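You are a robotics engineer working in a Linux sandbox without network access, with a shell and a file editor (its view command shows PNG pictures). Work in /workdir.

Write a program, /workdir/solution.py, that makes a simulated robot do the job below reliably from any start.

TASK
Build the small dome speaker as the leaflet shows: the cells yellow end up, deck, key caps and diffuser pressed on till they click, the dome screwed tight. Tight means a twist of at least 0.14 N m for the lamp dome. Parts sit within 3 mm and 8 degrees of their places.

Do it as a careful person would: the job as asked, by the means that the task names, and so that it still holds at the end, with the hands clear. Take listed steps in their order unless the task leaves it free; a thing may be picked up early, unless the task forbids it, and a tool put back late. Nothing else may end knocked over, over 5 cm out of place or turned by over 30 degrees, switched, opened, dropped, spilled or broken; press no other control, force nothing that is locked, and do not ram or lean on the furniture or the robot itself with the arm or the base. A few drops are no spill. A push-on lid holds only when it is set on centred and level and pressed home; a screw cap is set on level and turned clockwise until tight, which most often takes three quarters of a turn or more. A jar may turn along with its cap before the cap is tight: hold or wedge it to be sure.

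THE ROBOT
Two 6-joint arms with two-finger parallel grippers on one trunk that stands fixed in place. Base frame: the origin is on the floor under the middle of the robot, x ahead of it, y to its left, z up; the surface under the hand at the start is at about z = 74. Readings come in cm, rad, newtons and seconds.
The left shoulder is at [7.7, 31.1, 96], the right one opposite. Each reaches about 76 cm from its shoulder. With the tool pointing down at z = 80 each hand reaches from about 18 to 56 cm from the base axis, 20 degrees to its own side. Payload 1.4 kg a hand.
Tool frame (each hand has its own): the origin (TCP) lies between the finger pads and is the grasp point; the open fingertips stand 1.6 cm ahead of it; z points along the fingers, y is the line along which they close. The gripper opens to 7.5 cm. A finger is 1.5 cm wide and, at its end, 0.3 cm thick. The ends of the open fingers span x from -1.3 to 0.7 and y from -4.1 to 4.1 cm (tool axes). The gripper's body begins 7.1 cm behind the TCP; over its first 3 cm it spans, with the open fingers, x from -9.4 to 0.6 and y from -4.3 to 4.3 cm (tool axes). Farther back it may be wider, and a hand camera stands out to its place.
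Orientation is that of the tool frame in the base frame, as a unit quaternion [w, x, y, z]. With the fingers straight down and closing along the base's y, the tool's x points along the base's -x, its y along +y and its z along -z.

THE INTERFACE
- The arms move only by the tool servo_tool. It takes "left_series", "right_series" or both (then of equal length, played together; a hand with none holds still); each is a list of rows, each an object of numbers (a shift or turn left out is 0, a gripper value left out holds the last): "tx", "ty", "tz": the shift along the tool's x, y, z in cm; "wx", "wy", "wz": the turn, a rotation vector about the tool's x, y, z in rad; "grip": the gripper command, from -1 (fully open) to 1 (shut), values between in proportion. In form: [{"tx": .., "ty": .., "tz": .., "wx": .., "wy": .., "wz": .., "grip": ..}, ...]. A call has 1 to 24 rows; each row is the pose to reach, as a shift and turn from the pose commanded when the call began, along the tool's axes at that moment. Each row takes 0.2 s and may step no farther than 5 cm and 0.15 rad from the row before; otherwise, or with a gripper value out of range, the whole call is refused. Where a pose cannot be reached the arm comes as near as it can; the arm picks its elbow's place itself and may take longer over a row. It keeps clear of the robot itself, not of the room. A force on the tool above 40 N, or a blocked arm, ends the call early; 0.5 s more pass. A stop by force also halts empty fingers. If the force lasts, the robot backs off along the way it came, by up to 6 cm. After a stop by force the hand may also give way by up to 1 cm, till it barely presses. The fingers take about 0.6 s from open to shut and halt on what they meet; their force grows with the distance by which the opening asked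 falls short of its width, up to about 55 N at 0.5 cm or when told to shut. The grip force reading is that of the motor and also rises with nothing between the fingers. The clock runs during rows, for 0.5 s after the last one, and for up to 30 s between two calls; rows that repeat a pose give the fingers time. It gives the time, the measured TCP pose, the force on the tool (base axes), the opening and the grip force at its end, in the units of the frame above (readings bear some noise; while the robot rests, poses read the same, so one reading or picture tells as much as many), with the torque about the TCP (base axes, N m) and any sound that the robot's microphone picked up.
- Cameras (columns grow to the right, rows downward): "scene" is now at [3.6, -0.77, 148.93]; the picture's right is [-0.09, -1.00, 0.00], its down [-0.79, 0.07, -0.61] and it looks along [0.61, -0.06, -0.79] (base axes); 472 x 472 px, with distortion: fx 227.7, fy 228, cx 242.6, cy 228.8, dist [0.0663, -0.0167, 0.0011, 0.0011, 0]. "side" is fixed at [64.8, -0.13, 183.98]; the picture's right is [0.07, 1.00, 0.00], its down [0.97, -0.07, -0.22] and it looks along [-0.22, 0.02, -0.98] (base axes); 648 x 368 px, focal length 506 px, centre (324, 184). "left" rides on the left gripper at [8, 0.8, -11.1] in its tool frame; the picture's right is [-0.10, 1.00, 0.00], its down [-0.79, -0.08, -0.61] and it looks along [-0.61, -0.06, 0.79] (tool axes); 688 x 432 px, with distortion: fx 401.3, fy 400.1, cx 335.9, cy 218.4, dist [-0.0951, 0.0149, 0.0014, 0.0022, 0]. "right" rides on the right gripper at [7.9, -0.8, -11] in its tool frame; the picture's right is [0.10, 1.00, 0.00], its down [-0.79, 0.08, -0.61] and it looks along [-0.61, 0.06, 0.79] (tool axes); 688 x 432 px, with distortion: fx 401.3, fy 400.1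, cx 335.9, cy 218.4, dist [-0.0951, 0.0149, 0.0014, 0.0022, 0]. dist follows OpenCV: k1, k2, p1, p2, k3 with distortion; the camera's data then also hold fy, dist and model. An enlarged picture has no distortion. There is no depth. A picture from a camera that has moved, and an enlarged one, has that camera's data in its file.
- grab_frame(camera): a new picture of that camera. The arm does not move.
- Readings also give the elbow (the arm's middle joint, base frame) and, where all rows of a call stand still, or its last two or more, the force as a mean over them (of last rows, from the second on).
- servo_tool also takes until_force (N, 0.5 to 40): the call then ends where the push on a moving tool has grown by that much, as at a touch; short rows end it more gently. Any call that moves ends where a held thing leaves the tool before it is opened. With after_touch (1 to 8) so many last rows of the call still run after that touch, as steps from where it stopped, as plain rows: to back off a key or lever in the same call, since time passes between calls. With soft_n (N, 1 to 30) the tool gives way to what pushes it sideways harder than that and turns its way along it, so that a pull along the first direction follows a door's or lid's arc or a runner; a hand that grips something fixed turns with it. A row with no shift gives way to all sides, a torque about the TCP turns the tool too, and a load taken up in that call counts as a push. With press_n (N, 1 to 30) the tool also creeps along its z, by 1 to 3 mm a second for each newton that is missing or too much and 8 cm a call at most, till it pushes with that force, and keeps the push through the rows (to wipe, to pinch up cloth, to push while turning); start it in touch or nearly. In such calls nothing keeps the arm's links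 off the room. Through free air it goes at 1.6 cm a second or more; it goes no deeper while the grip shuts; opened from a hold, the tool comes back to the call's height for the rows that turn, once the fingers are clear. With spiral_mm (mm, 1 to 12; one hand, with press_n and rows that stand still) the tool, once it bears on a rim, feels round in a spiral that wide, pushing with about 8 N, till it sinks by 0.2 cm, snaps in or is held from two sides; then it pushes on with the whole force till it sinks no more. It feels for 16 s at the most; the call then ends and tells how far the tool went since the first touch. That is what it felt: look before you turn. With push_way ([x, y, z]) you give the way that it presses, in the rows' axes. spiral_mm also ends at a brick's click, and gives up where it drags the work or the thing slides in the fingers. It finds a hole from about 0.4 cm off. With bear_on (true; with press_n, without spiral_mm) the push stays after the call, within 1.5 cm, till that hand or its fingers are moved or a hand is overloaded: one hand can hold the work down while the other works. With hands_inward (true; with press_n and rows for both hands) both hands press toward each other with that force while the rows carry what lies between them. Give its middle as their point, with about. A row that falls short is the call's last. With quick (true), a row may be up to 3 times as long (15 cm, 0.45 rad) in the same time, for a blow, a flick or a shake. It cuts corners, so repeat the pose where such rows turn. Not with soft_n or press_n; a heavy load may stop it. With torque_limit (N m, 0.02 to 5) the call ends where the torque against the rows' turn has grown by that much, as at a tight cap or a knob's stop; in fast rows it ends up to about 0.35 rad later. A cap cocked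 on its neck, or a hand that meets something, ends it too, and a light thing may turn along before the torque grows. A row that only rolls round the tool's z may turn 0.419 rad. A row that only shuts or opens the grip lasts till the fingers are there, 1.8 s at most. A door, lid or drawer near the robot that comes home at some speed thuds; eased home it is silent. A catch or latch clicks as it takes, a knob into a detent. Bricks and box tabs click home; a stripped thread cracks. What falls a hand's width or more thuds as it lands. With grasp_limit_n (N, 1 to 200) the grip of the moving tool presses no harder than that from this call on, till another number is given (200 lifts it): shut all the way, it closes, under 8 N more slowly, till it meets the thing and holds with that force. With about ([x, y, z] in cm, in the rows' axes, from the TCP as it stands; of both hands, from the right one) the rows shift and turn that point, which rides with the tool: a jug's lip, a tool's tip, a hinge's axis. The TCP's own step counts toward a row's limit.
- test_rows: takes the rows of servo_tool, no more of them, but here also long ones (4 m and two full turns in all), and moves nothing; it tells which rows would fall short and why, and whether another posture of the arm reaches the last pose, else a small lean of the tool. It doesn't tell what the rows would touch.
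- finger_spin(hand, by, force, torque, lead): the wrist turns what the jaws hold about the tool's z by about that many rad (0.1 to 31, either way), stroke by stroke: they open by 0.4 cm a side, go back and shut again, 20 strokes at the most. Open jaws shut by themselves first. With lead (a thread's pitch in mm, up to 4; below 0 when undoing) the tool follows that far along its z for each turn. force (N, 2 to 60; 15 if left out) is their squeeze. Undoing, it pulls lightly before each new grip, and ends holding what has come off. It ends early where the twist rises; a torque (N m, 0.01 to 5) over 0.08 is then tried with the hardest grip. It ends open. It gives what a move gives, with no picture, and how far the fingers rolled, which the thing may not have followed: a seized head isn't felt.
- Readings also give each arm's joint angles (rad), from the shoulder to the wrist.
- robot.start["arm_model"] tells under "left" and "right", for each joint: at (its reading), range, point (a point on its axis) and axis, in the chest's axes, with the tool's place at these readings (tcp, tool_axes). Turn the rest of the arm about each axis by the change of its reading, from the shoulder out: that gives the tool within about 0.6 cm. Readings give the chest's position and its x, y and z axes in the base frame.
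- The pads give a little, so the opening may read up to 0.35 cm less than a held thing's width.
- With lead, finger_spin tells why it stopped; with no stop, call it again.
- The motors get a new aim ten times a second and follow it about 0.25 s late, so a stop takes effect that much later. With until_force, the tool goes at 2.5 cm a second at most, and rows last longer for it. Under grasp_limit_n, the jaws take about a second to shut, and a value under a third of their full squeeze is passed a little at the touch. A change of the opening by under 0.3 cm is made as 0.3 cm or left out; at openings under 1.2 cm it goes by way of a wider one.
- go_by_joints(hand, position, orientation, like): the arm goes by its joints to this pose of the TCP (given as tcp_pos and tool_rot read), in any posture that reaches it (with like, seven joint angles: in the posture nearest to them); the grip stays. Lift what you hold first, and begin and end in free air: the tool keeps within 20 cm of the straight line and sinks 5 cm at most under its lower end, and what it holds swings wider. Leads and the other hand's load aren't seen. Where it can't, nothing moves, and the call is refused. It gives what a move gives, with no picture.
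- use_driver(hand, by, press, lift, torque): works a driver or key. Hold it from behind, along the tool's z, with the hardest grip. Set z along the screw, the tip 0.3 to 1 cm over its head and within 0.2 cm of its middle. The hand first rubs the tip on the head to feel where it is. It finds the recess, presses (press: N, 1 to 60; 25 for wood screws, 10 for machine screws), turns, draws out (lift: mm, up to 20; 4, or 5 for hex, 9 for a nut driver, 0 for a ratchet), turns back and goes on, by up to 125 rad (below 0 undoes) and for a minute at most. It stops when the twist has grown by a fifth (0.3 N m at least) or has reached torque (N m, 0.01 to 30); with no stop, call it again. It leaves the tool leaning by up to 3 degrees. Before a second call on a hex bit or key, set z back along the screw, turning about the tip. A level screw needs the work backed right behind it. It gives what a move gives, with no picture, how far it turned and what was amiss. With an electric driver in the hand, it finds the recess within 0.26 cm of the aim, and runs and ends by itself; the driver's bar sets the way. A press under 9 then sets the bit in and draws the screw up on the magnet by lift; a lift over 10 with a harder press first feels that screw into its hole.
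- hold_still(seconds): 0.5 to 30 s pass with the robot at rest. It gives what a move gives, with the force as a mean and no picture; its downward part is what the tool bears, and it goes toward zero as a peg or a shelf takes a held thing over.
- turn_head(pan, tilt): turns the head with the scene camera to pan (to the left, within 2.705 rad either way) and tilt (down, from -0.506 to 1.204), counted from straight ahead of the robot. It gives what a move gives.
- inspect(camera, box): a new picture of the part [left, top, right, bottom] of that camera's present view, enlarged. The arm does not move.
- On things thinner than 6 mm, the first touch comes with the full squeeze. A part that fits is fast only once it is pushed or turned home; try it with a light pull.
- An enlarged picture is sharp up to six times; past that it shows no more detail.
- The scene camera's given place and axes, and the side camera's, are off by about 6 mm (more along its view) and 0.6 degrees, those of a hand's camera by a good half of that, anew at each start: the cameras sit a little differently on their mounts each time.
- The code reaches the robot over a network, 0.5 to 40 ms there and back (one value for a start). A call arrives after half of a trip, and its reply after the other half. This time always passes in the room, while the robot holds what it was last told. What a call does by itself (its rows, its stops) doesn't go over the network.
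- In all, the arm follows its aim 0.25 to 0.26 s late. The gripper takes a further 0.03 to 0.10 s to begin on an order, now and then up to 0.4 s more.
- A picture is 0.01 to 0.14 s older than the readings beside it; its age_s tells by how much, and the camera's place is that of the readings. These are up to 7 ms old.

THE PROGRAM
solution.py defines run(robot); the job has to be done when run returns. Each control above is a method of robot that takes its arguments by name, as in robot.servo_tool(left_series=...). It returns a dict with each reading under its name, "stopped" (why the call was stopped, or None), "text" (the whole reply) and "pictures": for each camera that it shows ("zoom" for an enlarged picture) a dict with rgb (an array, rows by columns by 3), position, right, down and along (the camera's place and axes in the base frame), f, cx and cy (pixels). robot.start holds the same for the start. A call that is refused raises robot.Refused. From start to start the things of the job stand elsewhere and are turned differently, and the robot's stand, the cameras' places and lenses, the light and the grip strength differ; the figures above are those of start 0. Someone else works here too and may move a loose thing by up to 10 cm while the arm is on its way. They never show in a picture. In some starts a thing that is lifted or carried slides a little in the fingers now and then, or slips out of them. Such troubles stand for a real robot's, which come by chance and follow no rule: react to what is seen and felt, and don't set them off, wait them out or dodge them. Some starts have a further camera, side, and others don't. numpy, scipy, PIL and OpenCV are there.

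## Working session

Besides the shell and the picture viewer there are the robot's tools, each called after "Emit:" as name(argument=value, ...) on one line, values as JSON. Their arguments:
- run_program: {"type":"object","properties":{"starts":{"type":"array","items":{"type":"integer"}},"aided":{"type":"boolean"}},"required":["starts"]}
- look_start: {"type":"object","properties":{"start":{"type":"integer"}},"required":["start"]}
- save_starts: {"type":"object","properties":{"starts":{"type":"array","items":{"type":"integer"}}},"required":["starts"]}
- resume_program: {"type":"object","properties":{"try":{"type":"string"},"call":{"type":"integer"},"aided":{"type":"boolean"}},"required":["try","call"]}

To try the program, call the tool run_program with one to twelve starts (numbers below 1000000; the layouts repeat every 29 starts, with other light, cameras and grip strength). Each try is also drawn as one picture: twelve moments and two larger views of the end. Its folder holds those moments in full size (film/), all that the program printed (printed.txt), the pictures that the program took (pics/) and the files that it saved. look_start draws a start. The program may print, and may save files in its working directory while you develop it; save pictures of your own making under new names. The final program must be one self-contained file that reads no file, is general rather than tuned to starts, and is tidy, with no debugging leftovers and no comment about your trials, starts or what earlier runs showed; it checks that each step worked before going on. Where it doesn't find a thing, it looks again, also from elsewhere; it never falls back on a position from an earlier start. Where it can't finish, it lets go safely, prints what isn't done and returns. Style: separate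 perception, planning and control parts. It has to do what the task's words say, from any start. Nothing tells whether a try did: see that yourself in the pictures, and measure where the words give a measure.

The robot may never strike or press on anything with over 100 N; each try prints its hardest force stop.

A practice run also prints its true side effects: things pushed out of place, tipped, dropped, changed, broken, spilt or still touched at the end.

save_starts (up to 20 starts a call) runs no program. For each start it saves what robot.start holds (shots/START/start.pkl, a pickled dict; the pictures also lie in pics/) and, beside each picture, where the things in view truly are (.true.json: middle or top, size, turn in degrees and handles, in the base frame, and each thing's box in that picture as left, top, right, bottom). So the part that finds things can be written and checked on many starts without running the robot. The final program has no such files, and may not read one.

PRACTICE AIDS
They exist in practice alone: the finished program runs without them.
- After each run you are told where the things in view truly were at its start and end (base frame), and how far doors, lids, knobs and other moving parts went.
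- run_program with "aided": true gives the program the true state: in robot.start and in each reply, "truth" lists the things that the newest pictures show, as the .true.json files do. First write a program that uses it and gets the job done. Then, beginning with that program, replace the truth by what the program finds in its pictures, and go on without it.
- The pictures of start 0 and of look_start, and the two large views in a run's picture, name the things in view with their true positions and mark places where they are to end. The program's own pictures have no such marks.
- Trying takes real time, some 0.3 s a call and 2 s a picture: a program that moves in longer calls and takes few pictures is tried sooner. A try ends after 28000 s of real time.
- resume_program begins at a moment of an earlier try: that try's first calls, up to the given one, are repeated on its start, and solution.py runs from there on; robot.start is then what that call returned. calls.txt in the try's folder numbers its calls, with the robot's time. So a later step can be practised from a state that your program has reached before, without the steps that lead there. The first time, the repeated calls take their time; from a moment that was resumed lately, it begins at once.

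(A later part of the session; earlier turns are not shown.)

Emit:
run_program(starts=[0,2,6,13,5,9,14,15,16,17,18,19], aided=true)

```text
start 0: the program ran to its end; ended at 1100 s after 1094 calls; force stops 0; side effects: none; picture: runs/022_start0/film.png
truly, at the start (base frame, cm): speaker foot middle [49.0, -6.7, 79.2], turned 94.0 degrees; battery cell middle [44.7, 22.7, 76.1], turned -90.0 degrees; battery cell middle [44.7, 17.2, 76.1], turned -90.0 degrees; circuit board middle [54.0, 23.2, 75.1], turned -65.0 degrees; spacer sleeve middle [44.7, 33.7, 75.2], turned -90.0 degrees; spacer sleeve middle [44.7, 28.2, 75.2], turned -90.0 degrees; speaker driver middle [54.0, 35.2, 75.4], turned -120.0 degrees; grille sleeve middle [50.4, -40.2, 78.9], turned -102.0 degrees; lamp deck middle [53.7, -26.1, 75.4], turned -67.0 degrees; power key cap middle [45.4, -19.7, 74.9], turned -102.0 degrees; light key cap middle [44.4, -24.1, 74.9], turned -102.0 degrees; light diffuser middle [40.7, -41.2, 76.3], turned -102.0 degrees; lamp dome middle [43.8, -31.8, 77.6], turned -102.0 degrees; right speaker tray middle [48.9, -31.7, 74.7], turned -102.0 degrees; left speaker tray middle [50.5, 27.7, 74.7], turned -90.0 degrees
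truly, at the end (base frame, cm): speaker foot middle [32.9, 0.5, 79.2], turned -96.0 degrees; battery cell middle [31.1, 2.0, 77.5], turned 135.0 degrees; battery cell middle [30.8, -0.6, 77.5], turned -125.0 degrees; circuit board middle [32.9, 0.4, 80.2], turned -96.0 degrees; spacer sleeve middle [33.2, 3.7, 80.5], turned -147.0 degrees; spacer sleeve middle [32.6, -2.7, 80.5], turned -136.0 degrees; speaker driver middle [32.9, 0.5, 82.3], turned -96.0 degrees; grille sleeve middle [32.9, 0.4, 79.5], turned -48.0 degrees; lamp deck middle [32.9, 0.5, 84.6], turned -95.0 degrees; power key cap middle [29.8, 2.7, 85.1], turned 3.0 degrees; light key cap middle [29.4, -1.1, 85.1], turned -89.0 degrees; light diffuser middle [32.9, 0.5, 86.4], turned -48.0 degrees; lamp dome middle [32.9, 0.5, 87.7], turned -48.0 degrees; right speaker tray middle [48.9, -31.7, 74.7], turned -102.0 degrees; left speaker tray middle [50.5, 27.7, 74.7], turned -90.0 degrees
106 FAULT ('drop', 'cell', 0.01, 0, 7)
115 the cell slipped out of the fingers
629 FAULT ('drop', 'red key cap', -10, 0, 6)
639 the red key cap slipped out of the fingers
The speaker is built.

start 2: the program ran to its end; ended at 1482 s after 1368 calls; force stops 0; side effects: none; picture: runs/022_start2/film.png
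truly, at the start (base frame, cm): speaker foot middle [48.2, -15.2, 79.2], turned -96.0 degrees; battery cell middle [44.7, 7.7, 76.1], turned -90.0 degrees; battery cell middle [44.7, 2.2, 76.1], turned -90.0 degrees; circuit board middle [54.0, 8.2, 75.1], turned -65.0 degrees; spacer sleeve middle [44.7, 18.7, 75.2], turned -90.0 degrees; spacer sleeve middle [44.7, 13.2, 75.2], turned -90.0 degrees; speaker driver middle [54.0, 20.2, 75.4], turned -120.0 degrees; grille sleeve middle [53.0, -52.8, 78.9], turned -99.0 degrees; lamp deck middle [55.5, -38.5, 75.4], turned -64.0 degrees; power key cap middle [46.8, -32.6, 74.9], turned -99.0 degrees; light key cap middle [46.1, -37.0, 74.9], turned -99.0 degrees; light diffuser middle [43.4, -54.3, 76.3], turned -99.0 degrees; lamp dome middle [45.9, -44.8, 77.6], turned -99.0 degrees; right speaker tray middle [51.1, -44.4, 74.7], turned -99.0 degrees; left speaker tray middle [50.5, 12.7, 74.7], turned -90.0 degrees
truly, at the end (base frame, cm): speaker foot middle [32.5, -0.3, 79.2], turned -80.0 degrees; battery cell middle [30.8, -2.0, 77.5], turned -104.0 degrees; battery cell middle [30.3, 0.7, 77.5], turned -88.0 degrees; circuit board middle [32.5, -0.3, 80.2], turned -80.0 degrees; spacer sleeve middle [33.0, -3.5, 80.5], turned -130.0 degrees; spacer sleeve middle [31.9, 2.9, 80.5], turned -112.0 degrees; speaker driver middle [32.5, -0.3, 82.3], turned -80.0 degrees; grille sleeve middle [32.5, -0.3, 79.5], turned -29.0 degrees; lamp deck middle [32.5, -0.3, 84.6], turned -80.0 degrees; light diffuser middle [32.5, -0.3, 86.4], turned -30.0 degrees; lamp dome middle [47.2, -55.1, 77.2], turned -145.0 degrees; right speaker tray middle [59.3, -45.6, 74.7], turned -87.0 degrees
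106 FAULT ('drop', 'cell', -12, 0, 8, 20)
118 the cell slipped out of the fingers
144 the cell is out of reach
184 the cell is not under the hand
209 the cell is out of reach
382 the cell is not where it was
985 FAULT ('drop', 'dome', 0.01, 0, 8, 30)
994 the dome slipped out of the fingers
1031 the dome is not under the hand
1058 the dome is not under the hand
1098 the jaws did not shut on the dome
1123 the dome is not where it was
1144 the dome is not where it was
1194 the dome is nowhere to be seen
1214 the dome is not where it was
1235 the dome is not where it was
1255 the dome is not where it was
1310 the dome is nowhere to be seen
1360 the dome is nowhere to be seen
Stopped because the dome is nowhere to be seen. Not done: fit the dome, screw the dome tight.

start 6: the program ran to its end; ended at 1570 s after 1446 calls; force stops 0; side effects: none; picture: runs/022_start6/film.png
truly, at the start (base frame, cm): speaker foot middle [54.3, -13.7, 79.2], turned -90.0 degrees; battery cell middle [49.7, 7.7, 76.1], turned -90.0 degrees; battery cell middle [49.7, 2.2, 76.1], turned -90.0 degrees; circuit board middle [59.0, 8.2, 75.1], turned -65.0 degrees; spacer sleeve middle [49.7, 18.7, 75.2], turned -90.0 degrees; spacer sleeve middle [49.7, 13.2, 75.2], turned -90.0 degrees; speaker driver middle [59.0, 20.2, 75.4], turned -120.0 degrees; grille sleeve middle [59.7, -55.2, 78.9], turned -94.0 degrees; lamp deck middle [60.9, -40.7, 75.4], turned -59.0 degrees; power key cap middle [51.8, -35.6, 74.9], turned -94.0 degrees; light key cap middle [51.5, -40.1, 74.9], turned -94.0 degrees; light diffuser middle [50.3, -57.5, 76.3], turned -94.0 degrees; lamp dome middle [51.9, -47.8, 77.6], turned -94.0 degrees; right speaker tray middle [57.0,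 -47.0, 74.7], turned -94.0 degrees; left speaker tray middle [55.5, 12.7, 74.7], turned -90.0 degrees
truly, at the end (base frame, cm): speaker foot middle [32.6, -0.4, 79.2], turned -80.0 degrees; battery cell middle [30.4, 0.6, 77.5], turned -45.0 degrees; battery cell middle [30.8, -2.0, 77.5], turned -100.0 degrees; circuit board middle [32.6, -0.4, 80.2], turned -80.0 degrees; spacer sleeve middle [33.1, -3.5, 80.5], turned -130.0 degrees; spacer sleeve middle [32.0, 2.8, 80.5], turned 150.0 degrees; speaker driver middle [32.6, -0.3, 82.3], turned -80.0 degrees; grille sleeve middle [32.6, -0.3, 79.5], turned -46.0 degrees; lamp deck middle [32.6, -0.4, 84.6], turned -80.0 degrees; light diffuser middle [32.6, -0.4, 86.4], turned -25.0 degrees; lamp dome middle [26.7, -13.4, 77.2], turned 53.0 degrees; right speaker tray middle [57.0, -47.0, 74.7], turned -94.0 degrees
97 FAULT ('drop', 'cell', 0.01, 0, 3, 30)
106 the cell slipped out of the fingers
414 FAULT ('drop', 'spacer', 0.01, 0, 3, 30)
422 the spacer slipped out of the fingers
464 the fingers were held up over the spacer
1104 FAULT ('drop', 'dome', -12, 8, 8)
1113 the dome slipped out of the fingers
1178 the dome is not where it was
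1204 the dome is not under the hand
1230 the dome is not under the hand
1257 the dome is not under the hand
1283 the dome is not under the hand
1308 the dome is not under the hand
1333 the dome is not under the hand
1358 the dome is not under the hand
1384 the dome is not under the hand
1410 the dome is not under the hand
1435 the dome is not under the hand
Stopped because the dome is not under the hand. Not done: fit the dome, screw the dome tight.

start 13: the program ran to its end; ended at 546 s after 405 calls; force stops 0; side effects: none; picture: runs/022_start13/film.png
truly, at the start (base frame, cm): speaker foot middle [56.0, -5.7, 79.2], turned 103.0 degrees; battery cell middle [44.7, 12.7, 76.1], turned -90.0 degrees; battery cell middle [44.7, 7.2, 76.1], turned -90.0 degrees; circuit board middle [54.0, 13.2, 75.1], turned -65.0 degrees; spacer sleeve middle [44.7, 18.2, 75.2], turned -90.0 degrees; speaker driver middle [54.0, 25.2, 75.4], turned -120.0 degrees; grille sleeve middle [55.3, -49.1, 78.9], turned -86.0 degrees; lamp deck middle [54.5, -34.6, 75.4], turned -51.0 degrees; light key cap middle [45.0, -35.4, 74.9], turned -86.0 degrees; light diffuser middle [46.3, -52.8, 76.3], turned -86.0 degrees; lamp dome middle [46.6, -43.0, 77.6], turned -86.0 degrees; left speaker tray middle [50.5, 17.7, 74.7], turned -90.0 degrees; right speaker tray middle [51.5, -41.4, 74.7], turned -86.0 degrees
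truly, at the end (base frame, cm): speaker foot middle [33.2, -0.3, 79.2], turned -100.0 degrees; battery cell middle [44.7, 12.7, 76.1], turned -90.0 degrees; battery cell middle [25.8, 9.0, 74.9], turned -149.0 degrees; circuit board middle [54.0, 13.2, 75.1], turned -65.0 degrees; spacer sleeve middle [44.7, 18.2, 75.2], turned -90.0 degrees; speaker driver middle [54.0, 25.2, 75.4], turned -120.0 degrees; grille sleeve middle [55.3, -49.1, 78.9], turned -86.0 degrees; lamp deck middle [54.5, -34.6, 75.4], turned -51.0 degrees; power key cap middle [44.7, -30.9, 74.9], turned -86.0 degrees; light key cap middle [45.0, -35.4, 74.9], turned -86.0 degrees; light diffuser middle [46.3, -52.8, 76.3], turned -86.0 degrees; lamp dome middle [46.6, -43.0, 77.6], turned -86.0 degrees; right speaker tray middle [51.5, -41.4, 74.7], turned -86.0 degrees; left speaker tray middle [50.5, 17.7, 74.7], turned -90.0 degrees
104 FAULT ('over', 'cell', 0.01, 0)
110 the cell slipped out of the fingers
135 the cell is out of reach
161 the cell is out of reach
187 the cell is out of reach
213 the cell is out of reach
239 the cell is out of reach
265 the cell is out of reach
291 the cell is out of reach
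318 the cell is out of reach
344 the cell is out of reach
370 the cell is out of reach
395 the cell is out of reach
Stopped because the cell is out of reach. Not done: fit the cell, fit the cell, fit the board, fit the spacer, fit the spacer, fit the driver, fit the grille, fit the deck, fit the red key cap, fit the yellow key cap, fit the diffuser, fit the dome, screw the dome tight.

start 5: the program ran to its end; ended at 1235 s after 1194 calls; force stops 0; side effects: none; picture: runs/022_start5/film.png
truly, at the start (base frame, cm): speaker foot middle [58.7, 3.0, 79.2], turned 27.0 degrees; battery cell middle [44.7, 22.7, 76.1], turned -90.0 degrees; battery cell middle [44.7, 17.2, 76.1], turned -90.0 degrees; circuit board middle [54.0, 23.2, 75.1], turned -65.0 degrees; spacer sleeve middle [44.7, 33.7, 75.2], turned -90.0 degrees; spacer sleeve middle [44.7, 28.2, 75.2], turned -90.0 degrees; speaker driver middle [54.0, 35.2, 75.4], turned -120.0 degrees; grille sleeve middle [54.0, -41.3, 78.9], turned -93.0 degrees; lamp deck middle [55.1, -26.9, 75.4], turned -58.0 degrees; light key cap middle [45.7, -26.3, 74.9], turned -93.0 degrees; light diffuser middle [44.7, -43.8, 76.3], turned -93.0 degrees; lamp dome middle [46.2, -34.1, 77.6], turned -93.0 degrees; right speaker tray middle [51.3, -33.1, 74.7], turned -93.0 degrees; left speaker tray middle [50.5, 27.7, 74.7], turned -90.0 degrees
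truly, at the end (base frame, cm): speaker foot middle [24.8, -2.5, 79.2], turned -75.0 degrees; battery cell middle [22.5, -1.7, 77.5], turned 169.0 degrees; battery cell middle [23.3, -4.3, 77.5], turned -108.0 degrees; circuit board middle [24.8, -2.4, 80.2], turned -75.0 degrees; spacer sleeve middle [24.0, 0.6, 80.5], turned -147.0 degrees; spacer sleeve middle [25.7, -5.6, 80.5], turned -146.0 degrees; speaker driver middle [24.8, -2.4, 82.3], turned -75.0 degrees; grille sleeve middle [24.8, -2.4, 79.5], turned -16.0 degrees; lamp deck middle [24.8, -2.5, 84.6], turned -74.0 degrees; power key cap middle [21.1, -1.5, 85.1], turned -112.0 degrees; light key cap middle [22.2, -5.2, 85.1], turned -60.0 degrees; light diffuser middle [24.8, -2.5, 86.4], turned -27.0 degrees; lamp dome middle [24.8, -2.5, 87.7], turned -31.0 degrees; right speaker tray middle [51.3, -33.1, 74.7], turned -93.0 degrees; left speaker tray middle [50.5, 27.7, 74.7], turned -90.0 degrees
102 FAULT ('drop', 'cell', 0.01, 0, 8)
111 the cell slipped out of the fingers
750 FAULT ('drop', 'diffuser', 0.01, 0, 4, 35)
761 the diffuser slipped out of the fingers
The speaker is built.

start 9: the program ran to its end; ended at 1152 s after 1026 calls; force stops 0; side effects: none; picture: runs/022_start9/film.png
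truly, at the start (base frame, cm): speaker foot middle [57.6, -6.1, 79.2], turned -161.0 degrees; battery cell middle [44.7, 22.7, 76.1], turned -90.0 degrees; battery cell middle [44.7, 17.2, 76.1], turned -90.0 degrees; circuit board middle [54.0, 23.2, 75.1], turned -65.0 degrees; spacer sleeve middle [44.7, 33.7, 75.2], turned -90.0 degrees; spacer sleeve middle [44.7, 28.2, 75.2], turned -90.0 degrees; speaker driver middle [54.0, 35.2, 75.4], turned -120.0 degrees; grille sleeve middle [52.0, -41.0, 78.9], turned -95.0 degrees; lamp deck middle [53.7, -26.6, 75.4], turned -60.0 degrees; power key cap middle [44.7, -21.2, 74.9], turned -95.0 degrees; light key cap middle [44.2, -25.7, 74.9], turned -95.0 degrees; light diffuser middle [42.6, -43.1, 76.3], turned -95.0 degrees; lamp dome middle [44.5, -33.5, 77.6], turned -95.0 degrees; left speaker tray middle [50.5, 27.7, 74.7], turned -90.0 degrees; right speaker tray middle [49.6, -32.8, 74.7], turned -95.0 degrees
truly, at the end (base frame, cm): 
104 FAULT ('drop', 'cell', -6, 0, 10, 15)
113 the cell slipped out of the fingers
181 FAULT ('flip', 'cell')
236 the fingers were held up over the cell
313 the fingers were held up over the cell
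393 the fingers were held up over the cell
472 the fingers were held up over the cell
551 the fingers were held up over the cell
631 the fingers were held up over the cell
707 the fingers were held up over the cell
786 the fingers were held up over the cell
864 the fingers were held up over the cell
940 the fingers were held up over the cell
1016 the fingers were held up over the cell
Stopped because the fingers were held up over the cell. Not done: fit the cell, fit the cell, fit the board, fit the spacer, fit the spacer, fit the driver, fit the grille, fit the deck, fit the red key cap, fit the yellow key cap, fit the diffuser, fit the dome, screw the dome tight.

start 14: the program ran to its end; ended at 1543 s after 1479 calls; force stops 0; side effects: none; picture: runs/022_start14/film.png
truly, at the start (base frame, cm): speaker foot middle [51.3, -7.7, 79.2], turned -89.0 degrees; battery cell middle [44.7, 12.7, 76.1], turned -90.0 degrees; battery cell middle [44.7, 7.2, 76.1], turned -90.0 degrees; circuit board middle [54.0, 13.2, 75.1], turned -65.0 degrees; spacer sleeve middle [44.7, 23.7, 75.2], turned -90.0 degrees; spacer sleeve middle [44.7, 18.2, 75.2], turned -90.0 degrees; speaker driver middle [54.0, 25.2, 75.4], turned -120.0 degrees; grille sleeve middle [55.3, -50.1, 78.9], turned -85.0 degrees; lamp deck middle [54.4, -35.6, 75.4], turned -50.0 degrees; power key cap middle [44.5, -31.9, 74.9], turned -85.0 degrees; light key cap middle [44.9, -36.4, 74.9], turned -85.0 degrees; light diffuser middle [46.4, -53.9, 76.3], turned -85.0 degrees; lamp dome middle [46.6, -44.0, 77.6], turned -85.0 degrees; left speaker tray middle [50.5, 17.7, 74.7], turned -90.0 degrees; right speaker tray middle [51.5, -42.4, 74.7], turned -85.0 degrees
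truly, at the end (base frame, cm): speaker foot middle [30.6, -0.4, 79.2], turned -79.0 degrees; battery cell middle [28.4, 0.5, 77.5], turned 163.0 degrees; battery cell middle [28.9, -2.1, 77.5], turned -96.0 degrees; circuit board middle [30.6, -0.4, 80.2], turned -79.0 degrees; spacer sleeve middle [31.2, -3.5, 80.5], turned -135.0 degrees; spacer sleeve middle [29.9, 2.7, 80.5], turned -24.0 degrees; speaker driver middle [30.6, -0.5, 82.3], turned -79.0 degrees; grille sleeve middle [30.6, -0.4, 79.5], turned -13.0 degrees; lamp deck middle [30.6, -0.4, 84.6], turned -79.0 degrees; power key cap middle [26.9, 0.8, 85.1], turned -172.0 degrees; light key cap middle [42.9, -34.1, 74.9], turned -15.0 degrees; light diffuser middle [46.5, -53.9, 76.3], turned -85.0 degrees; lamp dome middle [45.9, -36.5, 77.6], turned -56.0 degrees; right speaker tray middle [51.5, -42.5, 74.7], turned -85.0 degrees; left speaker tray middle [50.5, 17.7, 74.7], turned -90.0 degrees
281 FAULT ('drop', 'spacer', -6, 0, 10, 15)
290 the spacer slipped out of the fingers
573 FAULT ('drop', 'grille', -8, 5, 10, 15)
582 the grille slipped out of the fingers
743 the fingers were held up over the red key cap
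773 the red key cap is not under the hand
805 the red key cap is not under the hand
837 the red key cap is not under the hand
870 the red key cap is not under the hand
903 the red key cap is not under the hand
939 the red key cap is not under the hand
971 the red key cap is not under the hand
1003 the red key cap is not under the hand
1036 the red key cap is not under the hand
1123 the yellow key cap is not under the hand
1154 the yellow key cap is not under the hand
1185 the yellow key cap is not under the hand
1216 the yellow key cap is not under the hand
1248 the yellow key cap is not under the hand
1279 the yellow key cap is not under the hand
1309 the yellow key cap is not under the hand
1341 the yellow key cap is not under the hand
1372 the yellow key cap is not under the hand
1404 the yellow key cap is not under the hand
1437 the yellow key cap is not under the hand
1468 the yellow key cap is not under the hand
Stopped because the yellow key cap is not under the hand. Not done: fit the yellow key cap, fit the diffuser, fit the dome, screw the dome tight.

start 15: the program ran to its end; ended at 777 s after 685 calls; force stops 0; side effects: none; picture: runs/022_start15/film.png
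truly, at the start (base frame, cm): speaker foot middle [53.5, -6.0, 79.2], turned -78.0 degrees; battery cell middle [49.7, 17.7, 76.1], turned -90.0 degrees; battery cell middle [49.7, 12.2, 76.1], turned -90.0 degrees; circuit board middle [59.0, 18.2, 75.1], turned -65.0 degrees; spacer sleeve middle [49.7, 23.2, 75.2], turned -90.0 degrees; speaker driver middle [59.0, 30.2, 75.4], turned -120.0 degrees; grille sleeve middle [59.0, -43.3, 78.9], turned -90.0 degrees; lamp deck middle [59.3, -28.8, 75.4], turned -55.0 degrees; light diffuser middle [49.8, -46.2, 76.3], turned -90.0 degrees; lamp dome middle [50.8, -36.4, 77.6], turned -90.0 degrees; right speaker tray middle [55.8, -35.3, 74.7], turned -90.0 degrees; left speaker tray middle [55.5, 22.7, 74.7], turned -90.0 degrees
truly, at the end (base frame, cm): speaker foot middle [31.9, -0.1, 79.2], turned -79.0 degrees; battery cell middle [29.9, 1.5, 78.3], turned 141.0 degrees; battery cell middle [49.7, 12.2, 76.1], turned -90.0 degrees; circuit board middle [59.0, 18.2, 75.1], turned -65.0 degrees; spacer sleeve middle [49.7, 23.2, 75.2], turned -90.0 degrees; speaker driver middle [59.0, 30.2, 75.4], turned -120.0 degrees; grille sleeve middle [59.0, -43.3, 78.9], turned -90.0 degrees; lamp deck middle [59.3, -28.8, 75.4], turned -55.0 degrees; power key cap middle [49.8, -24.2, 74.9], turned -90.0 degrees; light key cap middle [49.8, -28.7, 74.9], turned -90.0 degrees; light diffuser middle [49.8, -46.2, 76.3], turned -90.0 degrees; lamp dome middle [50.8, -36.4, 77.6], turned -90.0 degrees; right speaker tray middle [55.8, -35.3, 74.7], turned -90.0 degrees
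118 the left hand was stopped
175 the cell is nowhere to be seen
223 the cell is nowhere to be seen
275 the cell is nowhere to be seen
324 the cell is nowhere to be seen
372 the cell is nowhere to be seen
422 the cell is nowhere to be seen
474 the cell is nowhere to be seen
525 the cell is nowhere to be seen
574 the cell is nowhere to be seen
626 the cell is nowhere to be seen
676 the cell is nowhere to be seen
Stopped because the cell is nowhere to be seen. Not done: fit the cell, fit the cell, fit the board, fit the spacer, fit the spacer, fit the driver, fit the grille, fit the deck, fit the red key cap, fit the yellow key cap, fit the diffuser, fit the dome, screw the dome tight.

start 16: the program ran to its end; ended at 1227 s after 1119 calls; force stops 0; side effects: none; picture: runs/022_start16/film.png
truly, at the start (base frame, cm): speaker foot middle [56.7, -7.6, 79.2], turned 152.0 degrees; battery cell middle [44.7, 12.7, 76.1], turned -90.0 degrees; battery cell middle [44.7, 7.2, 76.1], turned -90.0 degrees; circuit board middle [54.0, 13.2, 75.1], turned -65.0 degrees; spacer sleeve middle [44.7, 23.7, 75.2], turned -90.0 degrees; spacer sleeve middle [44.7, 18.2, 75.2], turned -90.0 degrees; speaker driver middle [54.0, 25.2, 75.4], turned -120.0 degrees; grille sleeve middle [52.2, -47.5, 78.9], turned -95.0 degrees; lamp deck middle [53.8, -33.1, 75.4], turned -60.0 degrees; power key cap middle [44.8, -27.8, 74.9], turned -95.0 degrees; light key cap middle [44.4, -32.2, 74.9], turned -95.0 degrees; light diffuser middle [42.8, -49.7, 76.3], turned -95.0 degrees; lamp dome middle [44.7, -40.0, 77.6], turned -95.0 degrees; left speaker tray middle [50.5, 17.7, 74.7], turned -90.0 degrees; right speaker tray middle [49.7, -39.3, 74.7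], turned -95.0 degrees
truly, at the end (base frame, cm): speaker foot middle [33.2, -0.5, 79.2], turned -90.0 degrees; battery cell middle [31.2, 0.8, 77.5], turned -32.0 degrees; battery cell middle [31.2, -1.9, 77.5], turned -110.0 degrees; circuit board middle [33.2, -0.4, 80.2], turned -90.0 degrees; spacer sleeve middle [33.2, -3.6, 80.5], turned -133.0 degrees; spacer sleeve middle [33.2, 2.8, 80.5], turned -121.0 degrees; speaker driver middle [33.2, -0.4, 82.3], turned -89.0 degrees; grille sleeve middle [33.2, -0.5, 79.5], turned -26.0 degrees; lamp deck middle [33.2, -0.5, 84.6], turned -90.0 degrees; power key cap middle [29.9, 1.4, 85.1], turned 34.0 degrees; light key cap middle [29.9, -2.4, 85.1], turned -56.0 degrees; light diffuser middle [33.2, -0.5, 86.4], turned -47.0 degrees; lamp dome middle [53.0, 0.6, 74.7], turned -77.0 degrees; right speaker tray middle [49.8, -39.2, 74.7], turned -95.0 degrees; left speaker tray middle [50.5, 18.3, 74.7], turned -89.0 degrees
374 FAULT ('drop', 'driver', -6, 0, 10, 15)
382 the driver slipped out of the fingers
546 FAULT ('drop', 'deck', -8, 5, 10, 15)
555 the deck slipped out of the fingers
832 FAULT ('drop', 'dome', -6, 4, 6, 40)
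840 the dome slipped out of the fingers
892 the dome is nowhere to be seen
913 the dome is not where it was
934 the dome is not where it was
954 the dome is not where it was
977 the dome is not where it was
998 the dome is not where it was
1019 the dome is not where it was
1041 the dome is not where it was
1062 the dome is not where it was
1084 the dome is not where it was
1108 the dome is not where it was
Stopped because the dome is not where it was. Not done: fit the dome, screw the dome tight.

start 17: the program ran to its end; ended at 1685 s after 1174 calls; force stops 0; side effects: none; picture: runs/022_start17/film.png
truly, at the start (base frame, cm): speaker foot middle [51.6, -12.0, 79.2], turned 125.0 degrees; battery cell middle [49.7, 17.7, 76.1], turned -90.0 degrees; battery cell middle [49.7, 12.2, 76.1], turned -90.0 degrees; circuit board middle [59.0, 18.2, 75.1], turned -65.0 degrees; spacer sleeve middle [49.7, 28.7, 75.2], turned -90.0 degrees; speaker driver middle [59.0, 30.2, 75.4], turned -120.0 degrees; grille sleeve middle [57.1, -43.6, 78.9], turned -95.0 degrees; lamp deck middle [58.7, -29.1, 75.4], turned -60.0 degrees; light diffuser middle [47.7, -45.8, 76.3], turned -95.0 degrees; lamp dome middle [49.5, -36.1, 77.6], turned -95.0 degrees; left speaker tray middle [55.5, 22.7, 74.7], turned -90.0 degrees; right speaker tray middle [54.6, -35.3, 74.7], turned -95.0 degrees
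truly, at the end (base frame, cm): speaker foot middle [32.8, -0.3, 79.2], turned -80.0 degrees; battery cell middle [31.0, -2.0, 77.5], turned -119.0 degrees; battery cell middle [30.6, 0.7, 77.5], turned 159.0 degrees; circuit board middle [32.7, -0.3, 80.2], turned -80.0 degrees; spacer sleeve middle [32.2, 2.8, 80.5], turned -140.0 degrees; speaker driver middle [32.8, -0.3, 82.3], turned -80.0 degrees; grille sleeve middle [32.8, -0.3, 79.5], turned -32.0 degrees; lamp deck middle [32.8, -0.3, 84.6], turned -80.0 degrees; light diffuser middle [32.8, -0.3, 86.6], turned -3.0 degrees; lamp dome middle [49.5, -36.1, 77.6], turned -95.0 degrees; right speaker tray middle [54.6, -35.3, 74.7], turned -95.0 degrees; left speaker tray middle [55.5, 22.7, 74.7], turned -90.0 degrees
46 FAULT ('drop', 'foot', -6, 0, 10)
55 the foot slipped out of the fingers
276 FAULT ('drop', 'board', -6, 0, 10, 15)
286 the board slipped out of the fingers
767 FAULT ('over', 'diffuser', 0.01, 0)
774 the diffuser slipped out of the fingers
801 the diffuser is not where it was
823 the diffuser is not where it was
846 the diffuser is not where it was
871 the diffuser is not where it was
905 the diffuser is not where it was
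948 the diffuser is not where it was
988 the diffuser is not where it was
1039 the diffuser is out of reach
1067 the diffuser is not where it was
1114 the diffuser is not where it was
1166 the diffuser is nowhere to be seen
Stopped because the diffuser is nowhere to be seen. Not done: fit the diffuser, fit the dome, screw the dome tight.

start 18: the program ran to its end; ended at 936 s after 790 calls; force stops 0; side effects: none; picture: runs/022_start18/film.png
truly, at the start (base frame, cm): speaker foot middle [49.1, -10.9, 79.2], turned -108.0 degrees; battery cell middle [44.7, 12.7, 76.1], turned -90.0 degrees; battery cell middle [44.7, 7.2, 76.1], turned -90.0 degrees; circuit board middle [54.0, 13.2, 75.1], turned -65.0 degrees; spacer sleeve middle [44.7, 23.7, 75.2], turned -90.0 degrees; spacer sleeve middle [44.7, 18.2, 75.2], turned -90.0 degrees; speaker driver middle [54.0, 25.2, 75.4], turned -120.0 degrees; grille sleeve middle [53.4, -48.0, 78.9], turned -94.0 degrees; lamp deck middle [54.6, -33.6, 75.4], turned -59.0 degrees; light diffuser middle [44.0, -50.4, 76.3], turned -94.0 degrees; lamp dome middle [45.6, -40.7, 77.6], turned -94.0 degrees; right speaker tray middle [50.7, -39.9, 74.7], turned -94.0 degrees; left speaker tray middle [50.5, 17.7, 74.7], turned -90.0 degrees
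truly, at the end (base frame, cm): speaker foot middle [32.3, -0.3, 79.2], turned -80.0 degrees; battery cell middle [30.1, 0.7, 77.5], turned 172.0 degrees; battery cell middle [30.6, -2.0, 77.5], turned -90.0 degrees; circuit board middle [32.3, -0.3, 80.2], turned -80.0 degrees; spacer sleeve middle [44.7, 23.7, 75.2], turned -90.0 degrees; spacer sleeve middle [44.7, 18.2, 75.2], turned -90.0 degrees; speaker driver middle [54.0, 25.2, 75.4], turned -120.0 degrees; grille sleeve middle [53.4, -48.0, 78.9], turned -94.0 degrees; lamp deck middle [54.6, -33.6, 75.4], turned -59.0 degrees; power key cap middle [45.4, -28.5, 74.9], turned -94.0 degrees; light key cap middle [45.1, -33.0, 74.9], turned -94.0 degrees; light diffuser middle [44.0, -50.4, 76.3], turned -94.0 degrees; lamp dome middle [45.6, -40.7, 77.6], turned -94.0 degrees; right speaker tray middle [50.7, -39.9, 74.7], turned -94.0 degrees; left speaker tray middle [50.5, 17.7, 74.7], turned -90.0 degrees
226 FAULT ('over', 'board', 0.01, 0)
232 the board slipped out of the fingers
286 the speaker is nowhere to be seen
334 the speaker is nowhere to be seen
385 the speaker is nowhere to be seen
435 the speaker is nowhere to be seen
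486 the speaker is nowhere to be seen
537 the speaker is nowhere to be seen
587 the speaker is nowhere to be seen
635 the speaker is nowhere to be seen
685 the speaker is nowhere to be seen
735 the speaker is nowhere to be seen
782 the speaker is nowhere to be seen
Stopped because the speaker is nowhere to be seen. Not done: fit the board, fit the spacer, fit the spacer, fit the driver, fit the grille, fit the deck, fit the red key cap, fit the yellow key cap, fit the diffuser, fit the dome, screw the dome tight.

start 19: the program ran to its end; ended at 1175 s after 1162 calls; force stops 0; side effects: none; picture: runs/022_start19/film.png
truly, at the start (base frame, cm): speaker foot middle [56.3, -7.9, 79.2], turned 22.0 degrees; battery cell middle [44.7, 12.7, 76.1], turned -90.0 degrees; battery cell middle [44.7, 7.2, 76.1], turned -90.0 degrees; circuit board middle [54.0, 13.2, 75.1], turned -65.0 degrees; spacer sleeve middle [44.7, 23.7, 75.2], turned -90.0 degrees; spacer sleeve middle [44.7, 18.2, 75.2], turned -90.0 degrees; speaker driver middle [54.0, 25.2, 75.4], turned -120.0 degrees; grille sleeve middle [54.4, -48.9, 78.9], turned -92.0 degrees; lamp deck middle [55.1, -34.4, 75.4], turned -57.0 degrees; power key cap middle [45.7, -29.7, 74.9], turned -92.0 degrees; light key cap middle [45.6, -34.1, 74.9], turned -92.0 degrees; light diffuser middle [45.1, -51.6, 76.3], turned -92.0 degrees; lamp dome middle [46.4, -41.9, 77.6], turned -92.0 degrees; right speaker tray middle [51.4, -40.8, 74.7], turned -92.0 degrees; left speaker tray middle [50.5, 17.7, 74.7], turned -90.0 degrees
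truly, at the end (base frame, cm): speaker foot middle [30.0, 0.5, 79.2], turned -75.0 degrees; battery cell middle [27.7, 1.2, 77.5], turned 167.0 degrees; battery cell middle [28.3, -1.4, 77.5], turned -92.0 degrees; circuit board middle [29.9, 0.5, 80.2], turned -75.0 degrees; spacer sleeve middle [28.3, -20.7, 74.8], turned -143.0 degrees; spacer sleeve middle [29.1, 3.5, 80.5], turned -160.0 degrees; speaker driver middle [54.0, 25.2, 75.4], turned -120.0 degrees; grille sleeve middle [54.4, -48.9, 78.9], turned -92.0 degrees; lamp deck middle [55.1, -34.4, 75.4], turned -57.0 degrees; power key cap middle [45.7, -29.7, 74.9], turned -92.0 degrees; light key cap middle [45.6, -34.1, 74.9], turned -92.0 degrees; light diffuser middle [45.1, -51.6, 76.3], turned -92.0 degrees; lamp dome middle [46.4, -41.9, 77.6], turned -92.0 degrees; right speaker tray middle [51.4, -40.8, 74.7], turned -92.0 degrees; left speaker tray middle [50.5, 17.7, 74.7], turned -90.0 degrees
280 FAULT ('over', 'spacer', 0.01, 0)
286 the spacer slipped out of the fingers
335 the spacer is not where it was
385 the spacer is not where it was
438 the spacer is nowhere to be seen
489 the spacer is nowhere to be seen
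539 the spacer is nowhere to be seen
592 the spacer is nowhere to be seen
616 the spacer is out of reach
774 the spacer does not go on
916 the spacer does not go on
934 the right hand was stopped on its way
1138 the spacer does not go on
Stopped because the spacer does not go on. Not done: fit the spacer, fit the spacer, fit the driver, fit the grille, fit the deck, fit the red key cap, fit the yellow key cap, fit the diffuser, fit the dome, screw the dome tight.
```

```bash
cd /workdir; awk '/STEP fit cell/{f=1} f' runs/022_start15/log.txt | head -44 | cut -c1-260; awk '$1>=100 && $1<=121' runs/022_start15/steps.txt | cut -c1-170
```

```text
[77 100s] STEP fit cell
[80 106s] travel l [49.37 17.04 82.35] h-17 t20 miss [-0.32 -0.11  0.04] gap 2.95
[81 106s]   sight p22 l cell OK sc 0.51 n 154 col 0.49 sur 11 d [0.26 0.33 0.52] [ 0.1 -0.5 -0.2] err [ 1.3  -0.91 -0.3 ]  lean 0.0/0
[85 112s] travel l [50.82 16.82 80.37] h-10 t4 miss [ 0.24 -0.08  0.43] gap 2.95
[86 112s]   sight p23 l cell OK sc 0.55 n 161 col 0.64 sur 2 d [-0.12  0.02  0.21] [0.3 0.7 0.1] err [ 1.26 -0.92 -0.28]  lean 0.1/0
[92 117s] lower l to 1.51 left 1.35 miss [-0.01  0.05  1.35] [ 0.05 -0.07  0.14] F [-7.   1.8  0.4]
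[93 117s]   sight p24 l cell OK sc 0.52 n 161 col 0.62 sur 7 d [-0.08 -0.03  0.01] [0.4 1.1 0.1] err [ 1.25 -0.92 -0.2 ]  lean 0.1/0
[97 120s] lower l to 0.00 left 0.03 miss [-0.1   0.13  0.03] [0.02 0.18 0.05] F [-8.9  2.8  1.1]
[98 121s] clamp gap 1.68
[100 122s]   sight p25 l cell OK sc 0.62 n 103 col 0.67 sur 2 d [0.02 0.   0.07] [ 0.5  1.5 -0. ] err [ 1.25 -0.98 -0.19]  lean 1.6/1
[105 131s] travel l [30.6   0.82 89.65] h-130 t4 miss [0.09 0.07 0.27] gap 1.68
[107 131s]   sight p26 l foot OK sc 0.62 n 399 col 0.38 sur 6 d [ 0.16 -0.02  0.08] [ 0.2  0.  -0.1] err [ 0.64 -0.42 -0.19] yaw -0.8 lean 0.4/0
[107 131s]   sight p27 r foot OK sc 0.72 n 323 col 0.57 sur 2 d [ 0.02  0.05 -0.02] [ 0.2 -0.4 -0.2] err [ 0.63 -0.43 -0.19] yaw -0.9 lean 0.4/0
[107 131s]   fingers p27 r l OK sc 0.75 n 62 sur 4 d [-0.09 -0.05  0.11] [-0.2  0.2 -0.2]
[107 131s]   sight p26 l cell OK sc 0.62 n 67 col 0.14 sur 0 d [-0.01 -0.    0.03] [ 0.1  0.3 -0. ] err [ 0.64 -0.62 -0.51]  lean 0.5/0
[107 131s]   sight p27 r cell OK sc 0.62 n 35 col 0.35 sur 12 d [-0.16  0.01  0.31] [-0.7 -1.   0.1] err [ 0.75 -0.49 -0.22]  lean 0.3/0
[114 138s] lower l to 9.18 left 9.10 miss [-0.04 -0.02  9.1 ] [-0.19 -0.03 -0.19] F [ 0.3 -2.2 -0.3]
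[116 138s]   sight p28 l foot OK sc 0.62 n 417 col 0.42 sur 2 d [-0.03  0.03 -0.01] [0.2 0.1 0.2] err [ 0.65 -0.46 -0.23] yaw -1.0 lean 0.3/0
[116 138s]   sight p29 r foot OK sc 0.72 n 354 col 0.56 sur 1 d [ 0.01 -0.01  0.01] [-0.1 -0.2 -0.2] err [ 0.65 -0.47 -0.22] yaw -1.1 lean 0.3/0
[116 138s]   fingers p29 r l OK sc 0.75 n 70 sur 4 d [-0.07  0.01  0.05] [-0.   0.1 -0.1]
[116 138s]   sight p28 l cell OK sc 0.57 n 67 col 0.16 sur 1 d [ 0.12 -0.02 -0.19] [ 0.2  0.2 -0. ] err [ 0.71 -0.49 -0.21]  lean 0.3/0
[116 138s]   sight p29 r cell OK sc 0.71 n 40 col 0.33 sur 1 d [-0.03 -0.04 -0.  ] [-0.6 -0.4  0.1] err [ 0.7  -0.49 -0.21]  lean 0.4/0
[118 141s] TEXT servo_tool stopped in row 4 (left hand): the held thing left the tool; the commanded pose is now the measured one
[118 141s] TROUBLE the left hand was stopped
[126 154s] travel l [25. 45. 98.] h34 t-0 miss [ 0.11 -0.05 -0.11] gap 1.0
[129 160s] travel r [ 24. -48.  98.] h-40 t-0 miss [ 0.05  0.27 -0.18] gap 7.47
[136 160s]   sight p35 h speaker OK sc 0.59 n 244 col 0.79 sur 5 d [ 0.22 -0.07  0.22] [ 0.2 -0.1 -0.2]
[136 160s]   sight p31 h board OK sc 0.83 n 97 col 0.79 sur 0 d [ 0.01  0.   -0.01] [0.4 0.  0. ] err [ 1.19 -1.28 -0.45] yaw -1.6 lean 0.0/0
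[136 160s]   sight p33 h grille OK sc 0.80 n 98 col 0.82 sur 0 d [ 0.04 -0.04 -0.06] [-0.1 -0.1 -0. ] err [-0.38 -1.21 -0.55]  lean 0.1/0
[136 160s]   sight p30 h driver OK sc 0.70 n 103 col 0.89 sur 0 d [-0.03  0.01  0.02] [-0.   0.1 -0.3] err [ 1.53 -1.25 -0.51] yaw 178.6 lean 0.0/0
[136 160s]   sight p32 h deck OK sc 0.69 n 176 col 0.85 sur 0 d [ 0.01  0.   -0.03] [-0.1  0.  -0.1] err [ 0.   -1.23 -0.49] yaw -1.1 lean 0.0/0
[136 160s]   sight p33 h dome OK sc 0.66 n 40 col 0.67 sur 0 d [ 0.1  -0.07 -0.16] [-0.  -0.2  0. ] err [-0.15 -1.15 -0.53]  lean 0.0/0
[136 160s]   sight p31 h cell OK sc 0.72 n 41 col 0.64 sur 0 d [ 0.06  0.02 -0.1 ] [0.2 0.1 0. ] err [ 1.13 -1.02 -0.51]  lean 0.0/0
[136 160s]   sight p31 h spacer OK sc 0.78 n 26 col 0.70 sur 0 d [ 0.02  0.   -0.03] [-0. -0.  0.] err [ 1.38 -1.02 -0.53]  lean 0.0/0
[136 160s]   sight p30 h spacer OK sc 0.79 n 24 col 0.67 sur 0 d [ 0.02  0.   -0.03] [-0. -0.  0.] err [ 1.53  4.49 -0.53]  lean 0.0/0
[136 160s]   sight p32 h red key cap OK sc 0.81 n 22 col 0.58 sur 0 d [ 0.01 -0.   -0.02] [-0. -0.  0.] err [ 0.15 -1.1  -0.49]  lean 0.0/0
[136 160s]   sight p32 h yellow key cap OK sc 0.79 n 22 col 0.62 sur 0 d [ 0.01 -0.   -0.02] [-0. -0.  0.] err [ 0.03 -1.1  -0.49]  lean 0.0/0
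[136 160s]   sight p33 h diffuser OK sc 0.49 n 15 col 0.85 sur 0 d [ 0.03 -0.03 -0.04] [-0.2 -0.2  0. ] err [-0.53 -1.01 -0.55]  lean 0.0/0
[136 160s] find cell False [-0.1  -0.    1.47] 6 [-0.07  0.   -1.  ] [([29.9, 1.5, 78.3], 32), ([49.7, 12.2, 76.1], 0)]
[139 169s] travel l [22.62 15.94 95.79] h-40 t15 miss [0.07 0.16 0.02] gap 7.47
[140 169s] find cell False [-0.1  -0.    1.47] 6 [-0.07  0.   -1.  ] [([29.9, 1.5, 78.3], 32), ([49.7, 12.2, 76.1], 0)]
[143 173s] travel l [38.81 15.09 95.79] h-24 t15 miss [-0.26 -0.16  0.14] gap 7.47
[144 173s] find cell False [-0.1  -0.    1.47] 6 [-0.07  0.   -1.  ] [([29.9, 1.5, 78.3], 32), ([49.7, 12.2, 76.1], 0)]
[147 177s] travel l [37.71 30.   95.79] h0 t15 miss [ 0.06  0.08 -0.05] gap 7.47
101 l 1 read [49.05 18.16 80.45] lag [-0.21  0.05 -0.61] [-0.17  0.51 -0.17] F [-6.8  2.6 -0.6] T [ 0.01 -0.02 -0.06] gap 1.68
103 l 23 read [30.65  2.05 92.05] lag [ 0.35 -0.08 -0.34] [-0.04  0.21 -0.81] F [ 3.5 -3.1 -0.1] T [ 0.04 -0.02  0.02] gap 1.68
104 l 3 read [30.41  2.21 89.66] lag [0.12 0.08 0.28] [-0.32  0.35 -0.18] F [ 0.3 -0.7  0.4] T [0.05 0.   0.05] gap 1.68
105 l 1 read [30.39  2.21 89.65] lag [0.05 0.05 0.16] [-0.04  0.15 -0.11] F [0.4 0.  1.5] T [ 0.03  0.02 -0.01] gap 1.68
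108 l 1 read [30.17  2.08 89.54] lag [0.05 0.1  0.04] [-0.1   0.21 -0.17] F [-0.8  1.8 -0.1] T [ 0.03 -0.02  0.03] gap 1.68
109 l 1 read [30.19  1.94 89.41] lag [ 0.06  0.15 -0.08] [ 0.09 -0.02 -0.03] F [ 2.3 -3.8 -0.1] T [ 0.06 -0.02  0.05] gap 1.68
110 l 2 read [30.18  1.79 89.09] lag [0.04 0.03 0.2 ] [-0.1  -0.04  0.2 ] F [-0.2 -0.5  0.7] T [0.01 0.03 0.03] gap 1.68
111 l 1 read [30.29  1.75 88.57] lag [ 0.14 -0.07  0.15] [-0.18 -0.11  0.25] F [ 0.9 -1.4  0.9] T [ 0.04 -0.01  0.04] gap 1.68
112 l 1 read [30.2   1.84 88.36] lag [ 0.08 -0.1   0.2 ] [-0.14 -0.12  0.4 ] F [ 0.3 -0.2  0.4] T [0.01 0.04 0.02] gap 1.68
113 l 1 read [30.16  1.92 88.13] lag [ 0.03 -0.06  0.22] [-0.12 -0.02  0.17] F [ 0.6 -0.3 -0.1] T [0.01 0.   0.01] gap 1.68
114 l 1 read [30.15  1.89 87.83] lag [-0.01 -0.09  0.14] [-0.31 -0.07  0.07] F [ 0.3 -2.2 -0.3] T [0.01 0.06 0.01] gap 1.68
117 l 6 read [30.25  1.92 84.98] lag [ 0.07 -0.11  0.18] [-0.19 -0.24 -0.15] F [-1.6 -0.2 -0.4] T [ 0.03 -0.01 -0.03] gap 1.68
118 l 4 read [30.25  1.99 83.34] lag [0. 0. 0.] [0. 0. 0.] F [-0.9 -0.1  1.2] T [0.04 0.04 0.03] gap 0.0
119 l 1 read [30.21  1.96 83.38] lag [-0.04 -0.03  0.04] [-0.05 -0.15  0.01] F [-1.2 -0.5 -0.4] T [-0.02 -0.03  0.01] gap 0.0
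120 l 1 read [30.19  1.93 83.38] lag [-0.06 -0.06  0.04] [-0.05 -0.15  0.01] F [-0.4 -0.2  0. ] T [-0.03 -0.02 -0.01] gap 1.0
121 r 1 read [ 23.03 -19.23  98.56] lag [ 0.02  0.06 -0.03] [ 0.39 -0.18 -0.04] F [ 2.6 -1.7  2.2] T [0.03 0.06 0.05] gap 7.47
```

```bash
cd /workdir && awk '/STEP fit red/{f=1} f' runs/022_start14/log.txt | grep -v "sight p[0-9]* h " | head -42 | cut -c1-230; ls runs/022_start14/ov_07[3-7]*
```

```text
[726 727s] STEP fit red key cap
[731 735s] travel r [ 44.73 -30.48  81.16] h-1 t20 miss [0.22 0.06 0.43] gap 2.39
[732 735s]   sight p146 r red key cap OK sc 0.73 n 74 col 0.65 sur 2 d [-0.02 -0.06 -0.09] [-0.5  0.3  0. ] err [ 1.71  1.35 -0.37]  lean 0.0/0
[735 739s] travel r [ 46.04 -30.52  77.93] h-10 t4 miss [-0.23  0.17  1.99] gap 2.39
[736 739s]   sight p147 r red key cap OK sc 0.68 n 71 col 0.73 sur 11 d [-0.12 -0.1   0.1 ] [-0.6  0.3 -0. ] err [ 1.66  1.42 -0.32]  lean 0.0/0
[743 745s] lower r to 0.86 left 3.97 miss [-0.08  0.1   3.97] [-0.27  0.02  0.04] F [-4.3  3.2 16.9]
[743 745s] TROUBLE the fingers were held up over the red key cap
[748 753s] travel l [25. 45. 98.] h34 t-0 miss [ 0.02 -0.14 -0.11] gap 7.49
[750 757s] travel r [ 24. -48.  98.] h-40 t-0 miss [ 0.09  0.12 -1.07] gap 2.39
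[757 757s] find dome True [ 47.75 -35.05  77.33] -0 [0. 0. 1.] 
[757 757s] find yellow key cap True [ 44.63 -32.76  74.65] -0 [-0.  0.  1.] 
[757 757s] STEP fit red key cap
[760 764s] travel l [22.03 20.18 98.68] h-65 t40 miss [ 0.05  0.26 -0.04] gap 7.49
[762 768s] travel r [ 42.73 -30.52  83.33] h-1 t20 miss [ 0.17 -0.42 -0.08] gap 2.39
[763 768s]   sight p155 r red key cap OK sc 0.76 n 76 col 0.71 sur 2 d [ 0.04 -0.05  0.01] [-0.   0.3 -0. ] err [ 1.58  1.41 -0.33]  lean 0.1/0
[766 775s] travel r [ 46.16 -30.69  77.97] h80 t-0 miss [ 0.09 -0.18  0.12] gap 2.39
[767 775s]   sight p156 r red key cap OK sc 0.69 n 39 col 0.29 sur 0 d [ 0.01 -0.01  0.03] [-0.1  0.2 -0. ] err [ 1.58  1.41 -0.33]  lean 0.1/0
[772 778s] lower r to 0.90 left 0.90 miss [0.02 0.07 0.9 ] [ 0.2  -0.07 -0.17] F [-0.2 -0.3  1. ]
[773 778s]   sight p157 r red key cap NO sc 0.46 n 36 col 0.13 sur -1/-1 d [ 0.02 -0.03  0.09] [-0.3 -0.2  0.2] err [ 1.58  1.41 -0.33]  lean 0.1/0
[773 778s] TROUBLE the red key cap is not under the hand
[778 786s] travel l [25. 45. 98.] h34 t-0 miss [ 0.17 -0.31 -0.06] gap 7.49
[782 794s] travel r [ 24. -48.  98.] h-40 t-0 miss [ 0.31  0.1  -0.2 ] gap 2.39
[789 794s] STEP fit red key cap
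[792 801s] travel l [22.02 20.17 98.68] h-65 t40 miss [0.15 0.22 0.06] gap 7.49
[794 804s] travel r [ 42.75 -30.53  83.32] h-1 t20 miss [ 0.07 -0.15  0.36] gap 2.39
[795 804s]   sight p165 r red key cap OK sc 0.75 n 76 col 0.68 sur 1 d [ 0.01 -0.05  0.01] [-0.   0.3 -0. ] err [ 1.59  1.41 -0.33]  lean 0.1/0
[798 812s] travel r [ 46.17 -30.69  77.97] h80 t-0 miss [ 0.1  -0.13  0.26] gap 2.39
[799 812s]   sight p166 r red key cap OK sc 0.68 n 41 col 0.33 sur 0 d [-0.   -0.    0.03] [-0.2  0.3 -0. ] err [ 1.58  1.41 -0.33]  lean 0.1/0
[804 816s] lower r to 0.90 left 0.95 miss [0.05 0.1  0.95] [ 0.14  0.01 -0.24] F [ 0.7  0.7 -0.9]
[805 816s]   sight p167 r red key cap NO sc 0.49 n 37 col 0.17 sur -1/-1 d [ 0.   -0.06  0.05] [-0.2 -0.2  0.2] err [ 1.58  1.41 -0.33]  lean 0.1/0
[805 816s] TROUBLE the red key cap is not under the hand
[810 824s] travel l [25. 45. 98.] h34 t-0 miss [ 0.23 -0.19  0.01] gap 7.49
[814 831s] travel r [ 24. -48.  98.] h-40 t-0 miss [ 0.46 -0.14 -0.17] gap 2.39
[821 831s] STEP fit red key cap
[824 838s] travel l [22.01 20.17 98.68] h-65 t40 miss [0.16 0.23 0.04] gap 7.49
[826 841s] travel r [ 42.75 -30.54  83.32] h-1 t20 miss [ 0.11 -0.19  0.38] gap 2.39
[827 841s]   sight p175 r red key cap OK sc 0.75 n 76 col 0.68 sur 0 d [-0.   -0.02  0.01] [ 0.   0.3 -0. ] err [ 1.59  1.41 -0.33]  lean 0.1/0
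[830 849s] travel r [ 46.17 -30.69  77.98] h80 t-0 miss [0.   0.01 0.26] gap 2.39
[831 849s]   sight p176 r red key cap OK sc 0.69 n 42 col 0.35 sur 0 d [ 0.01 -0.    0.04] [-0.2  0.2 -0. ] err [ 1.59  1.41 -0.33]  lean 0.1/0
[836 853s] lower r to 0.90 left 0.88 miss [-0.01  0.02  0.88] [ 0.07  0.1  -0.1 ] F [-0.3  0.1  0.7]
[837 853s]   sight p177 r red key cap NO sc 0.50 n 35 col 0.14 sur -1/-1 d [ 0.    0.02 -0.02] [-0.3 -0.2  0.3] err [ 1.59  1.41 -0.33]  lean 0.1/0
[837 853s] TROUBLE the red key cap is not under the hand
runs/022_start14/ov_0732_146.jpg
runs/022_start14/ov_0736_147.jpg
runs/022_start14/ov_0757_151.jpg
runs/022_start14/ov_0757_153.jpg
runs/022_start14/ov_0757_154.jpg
runs/022_start14/ov_0763_155.jpg
runs/022_start14/ov_0767_156.jpg
runs/022_start14/ov_0773_157.jpg
```

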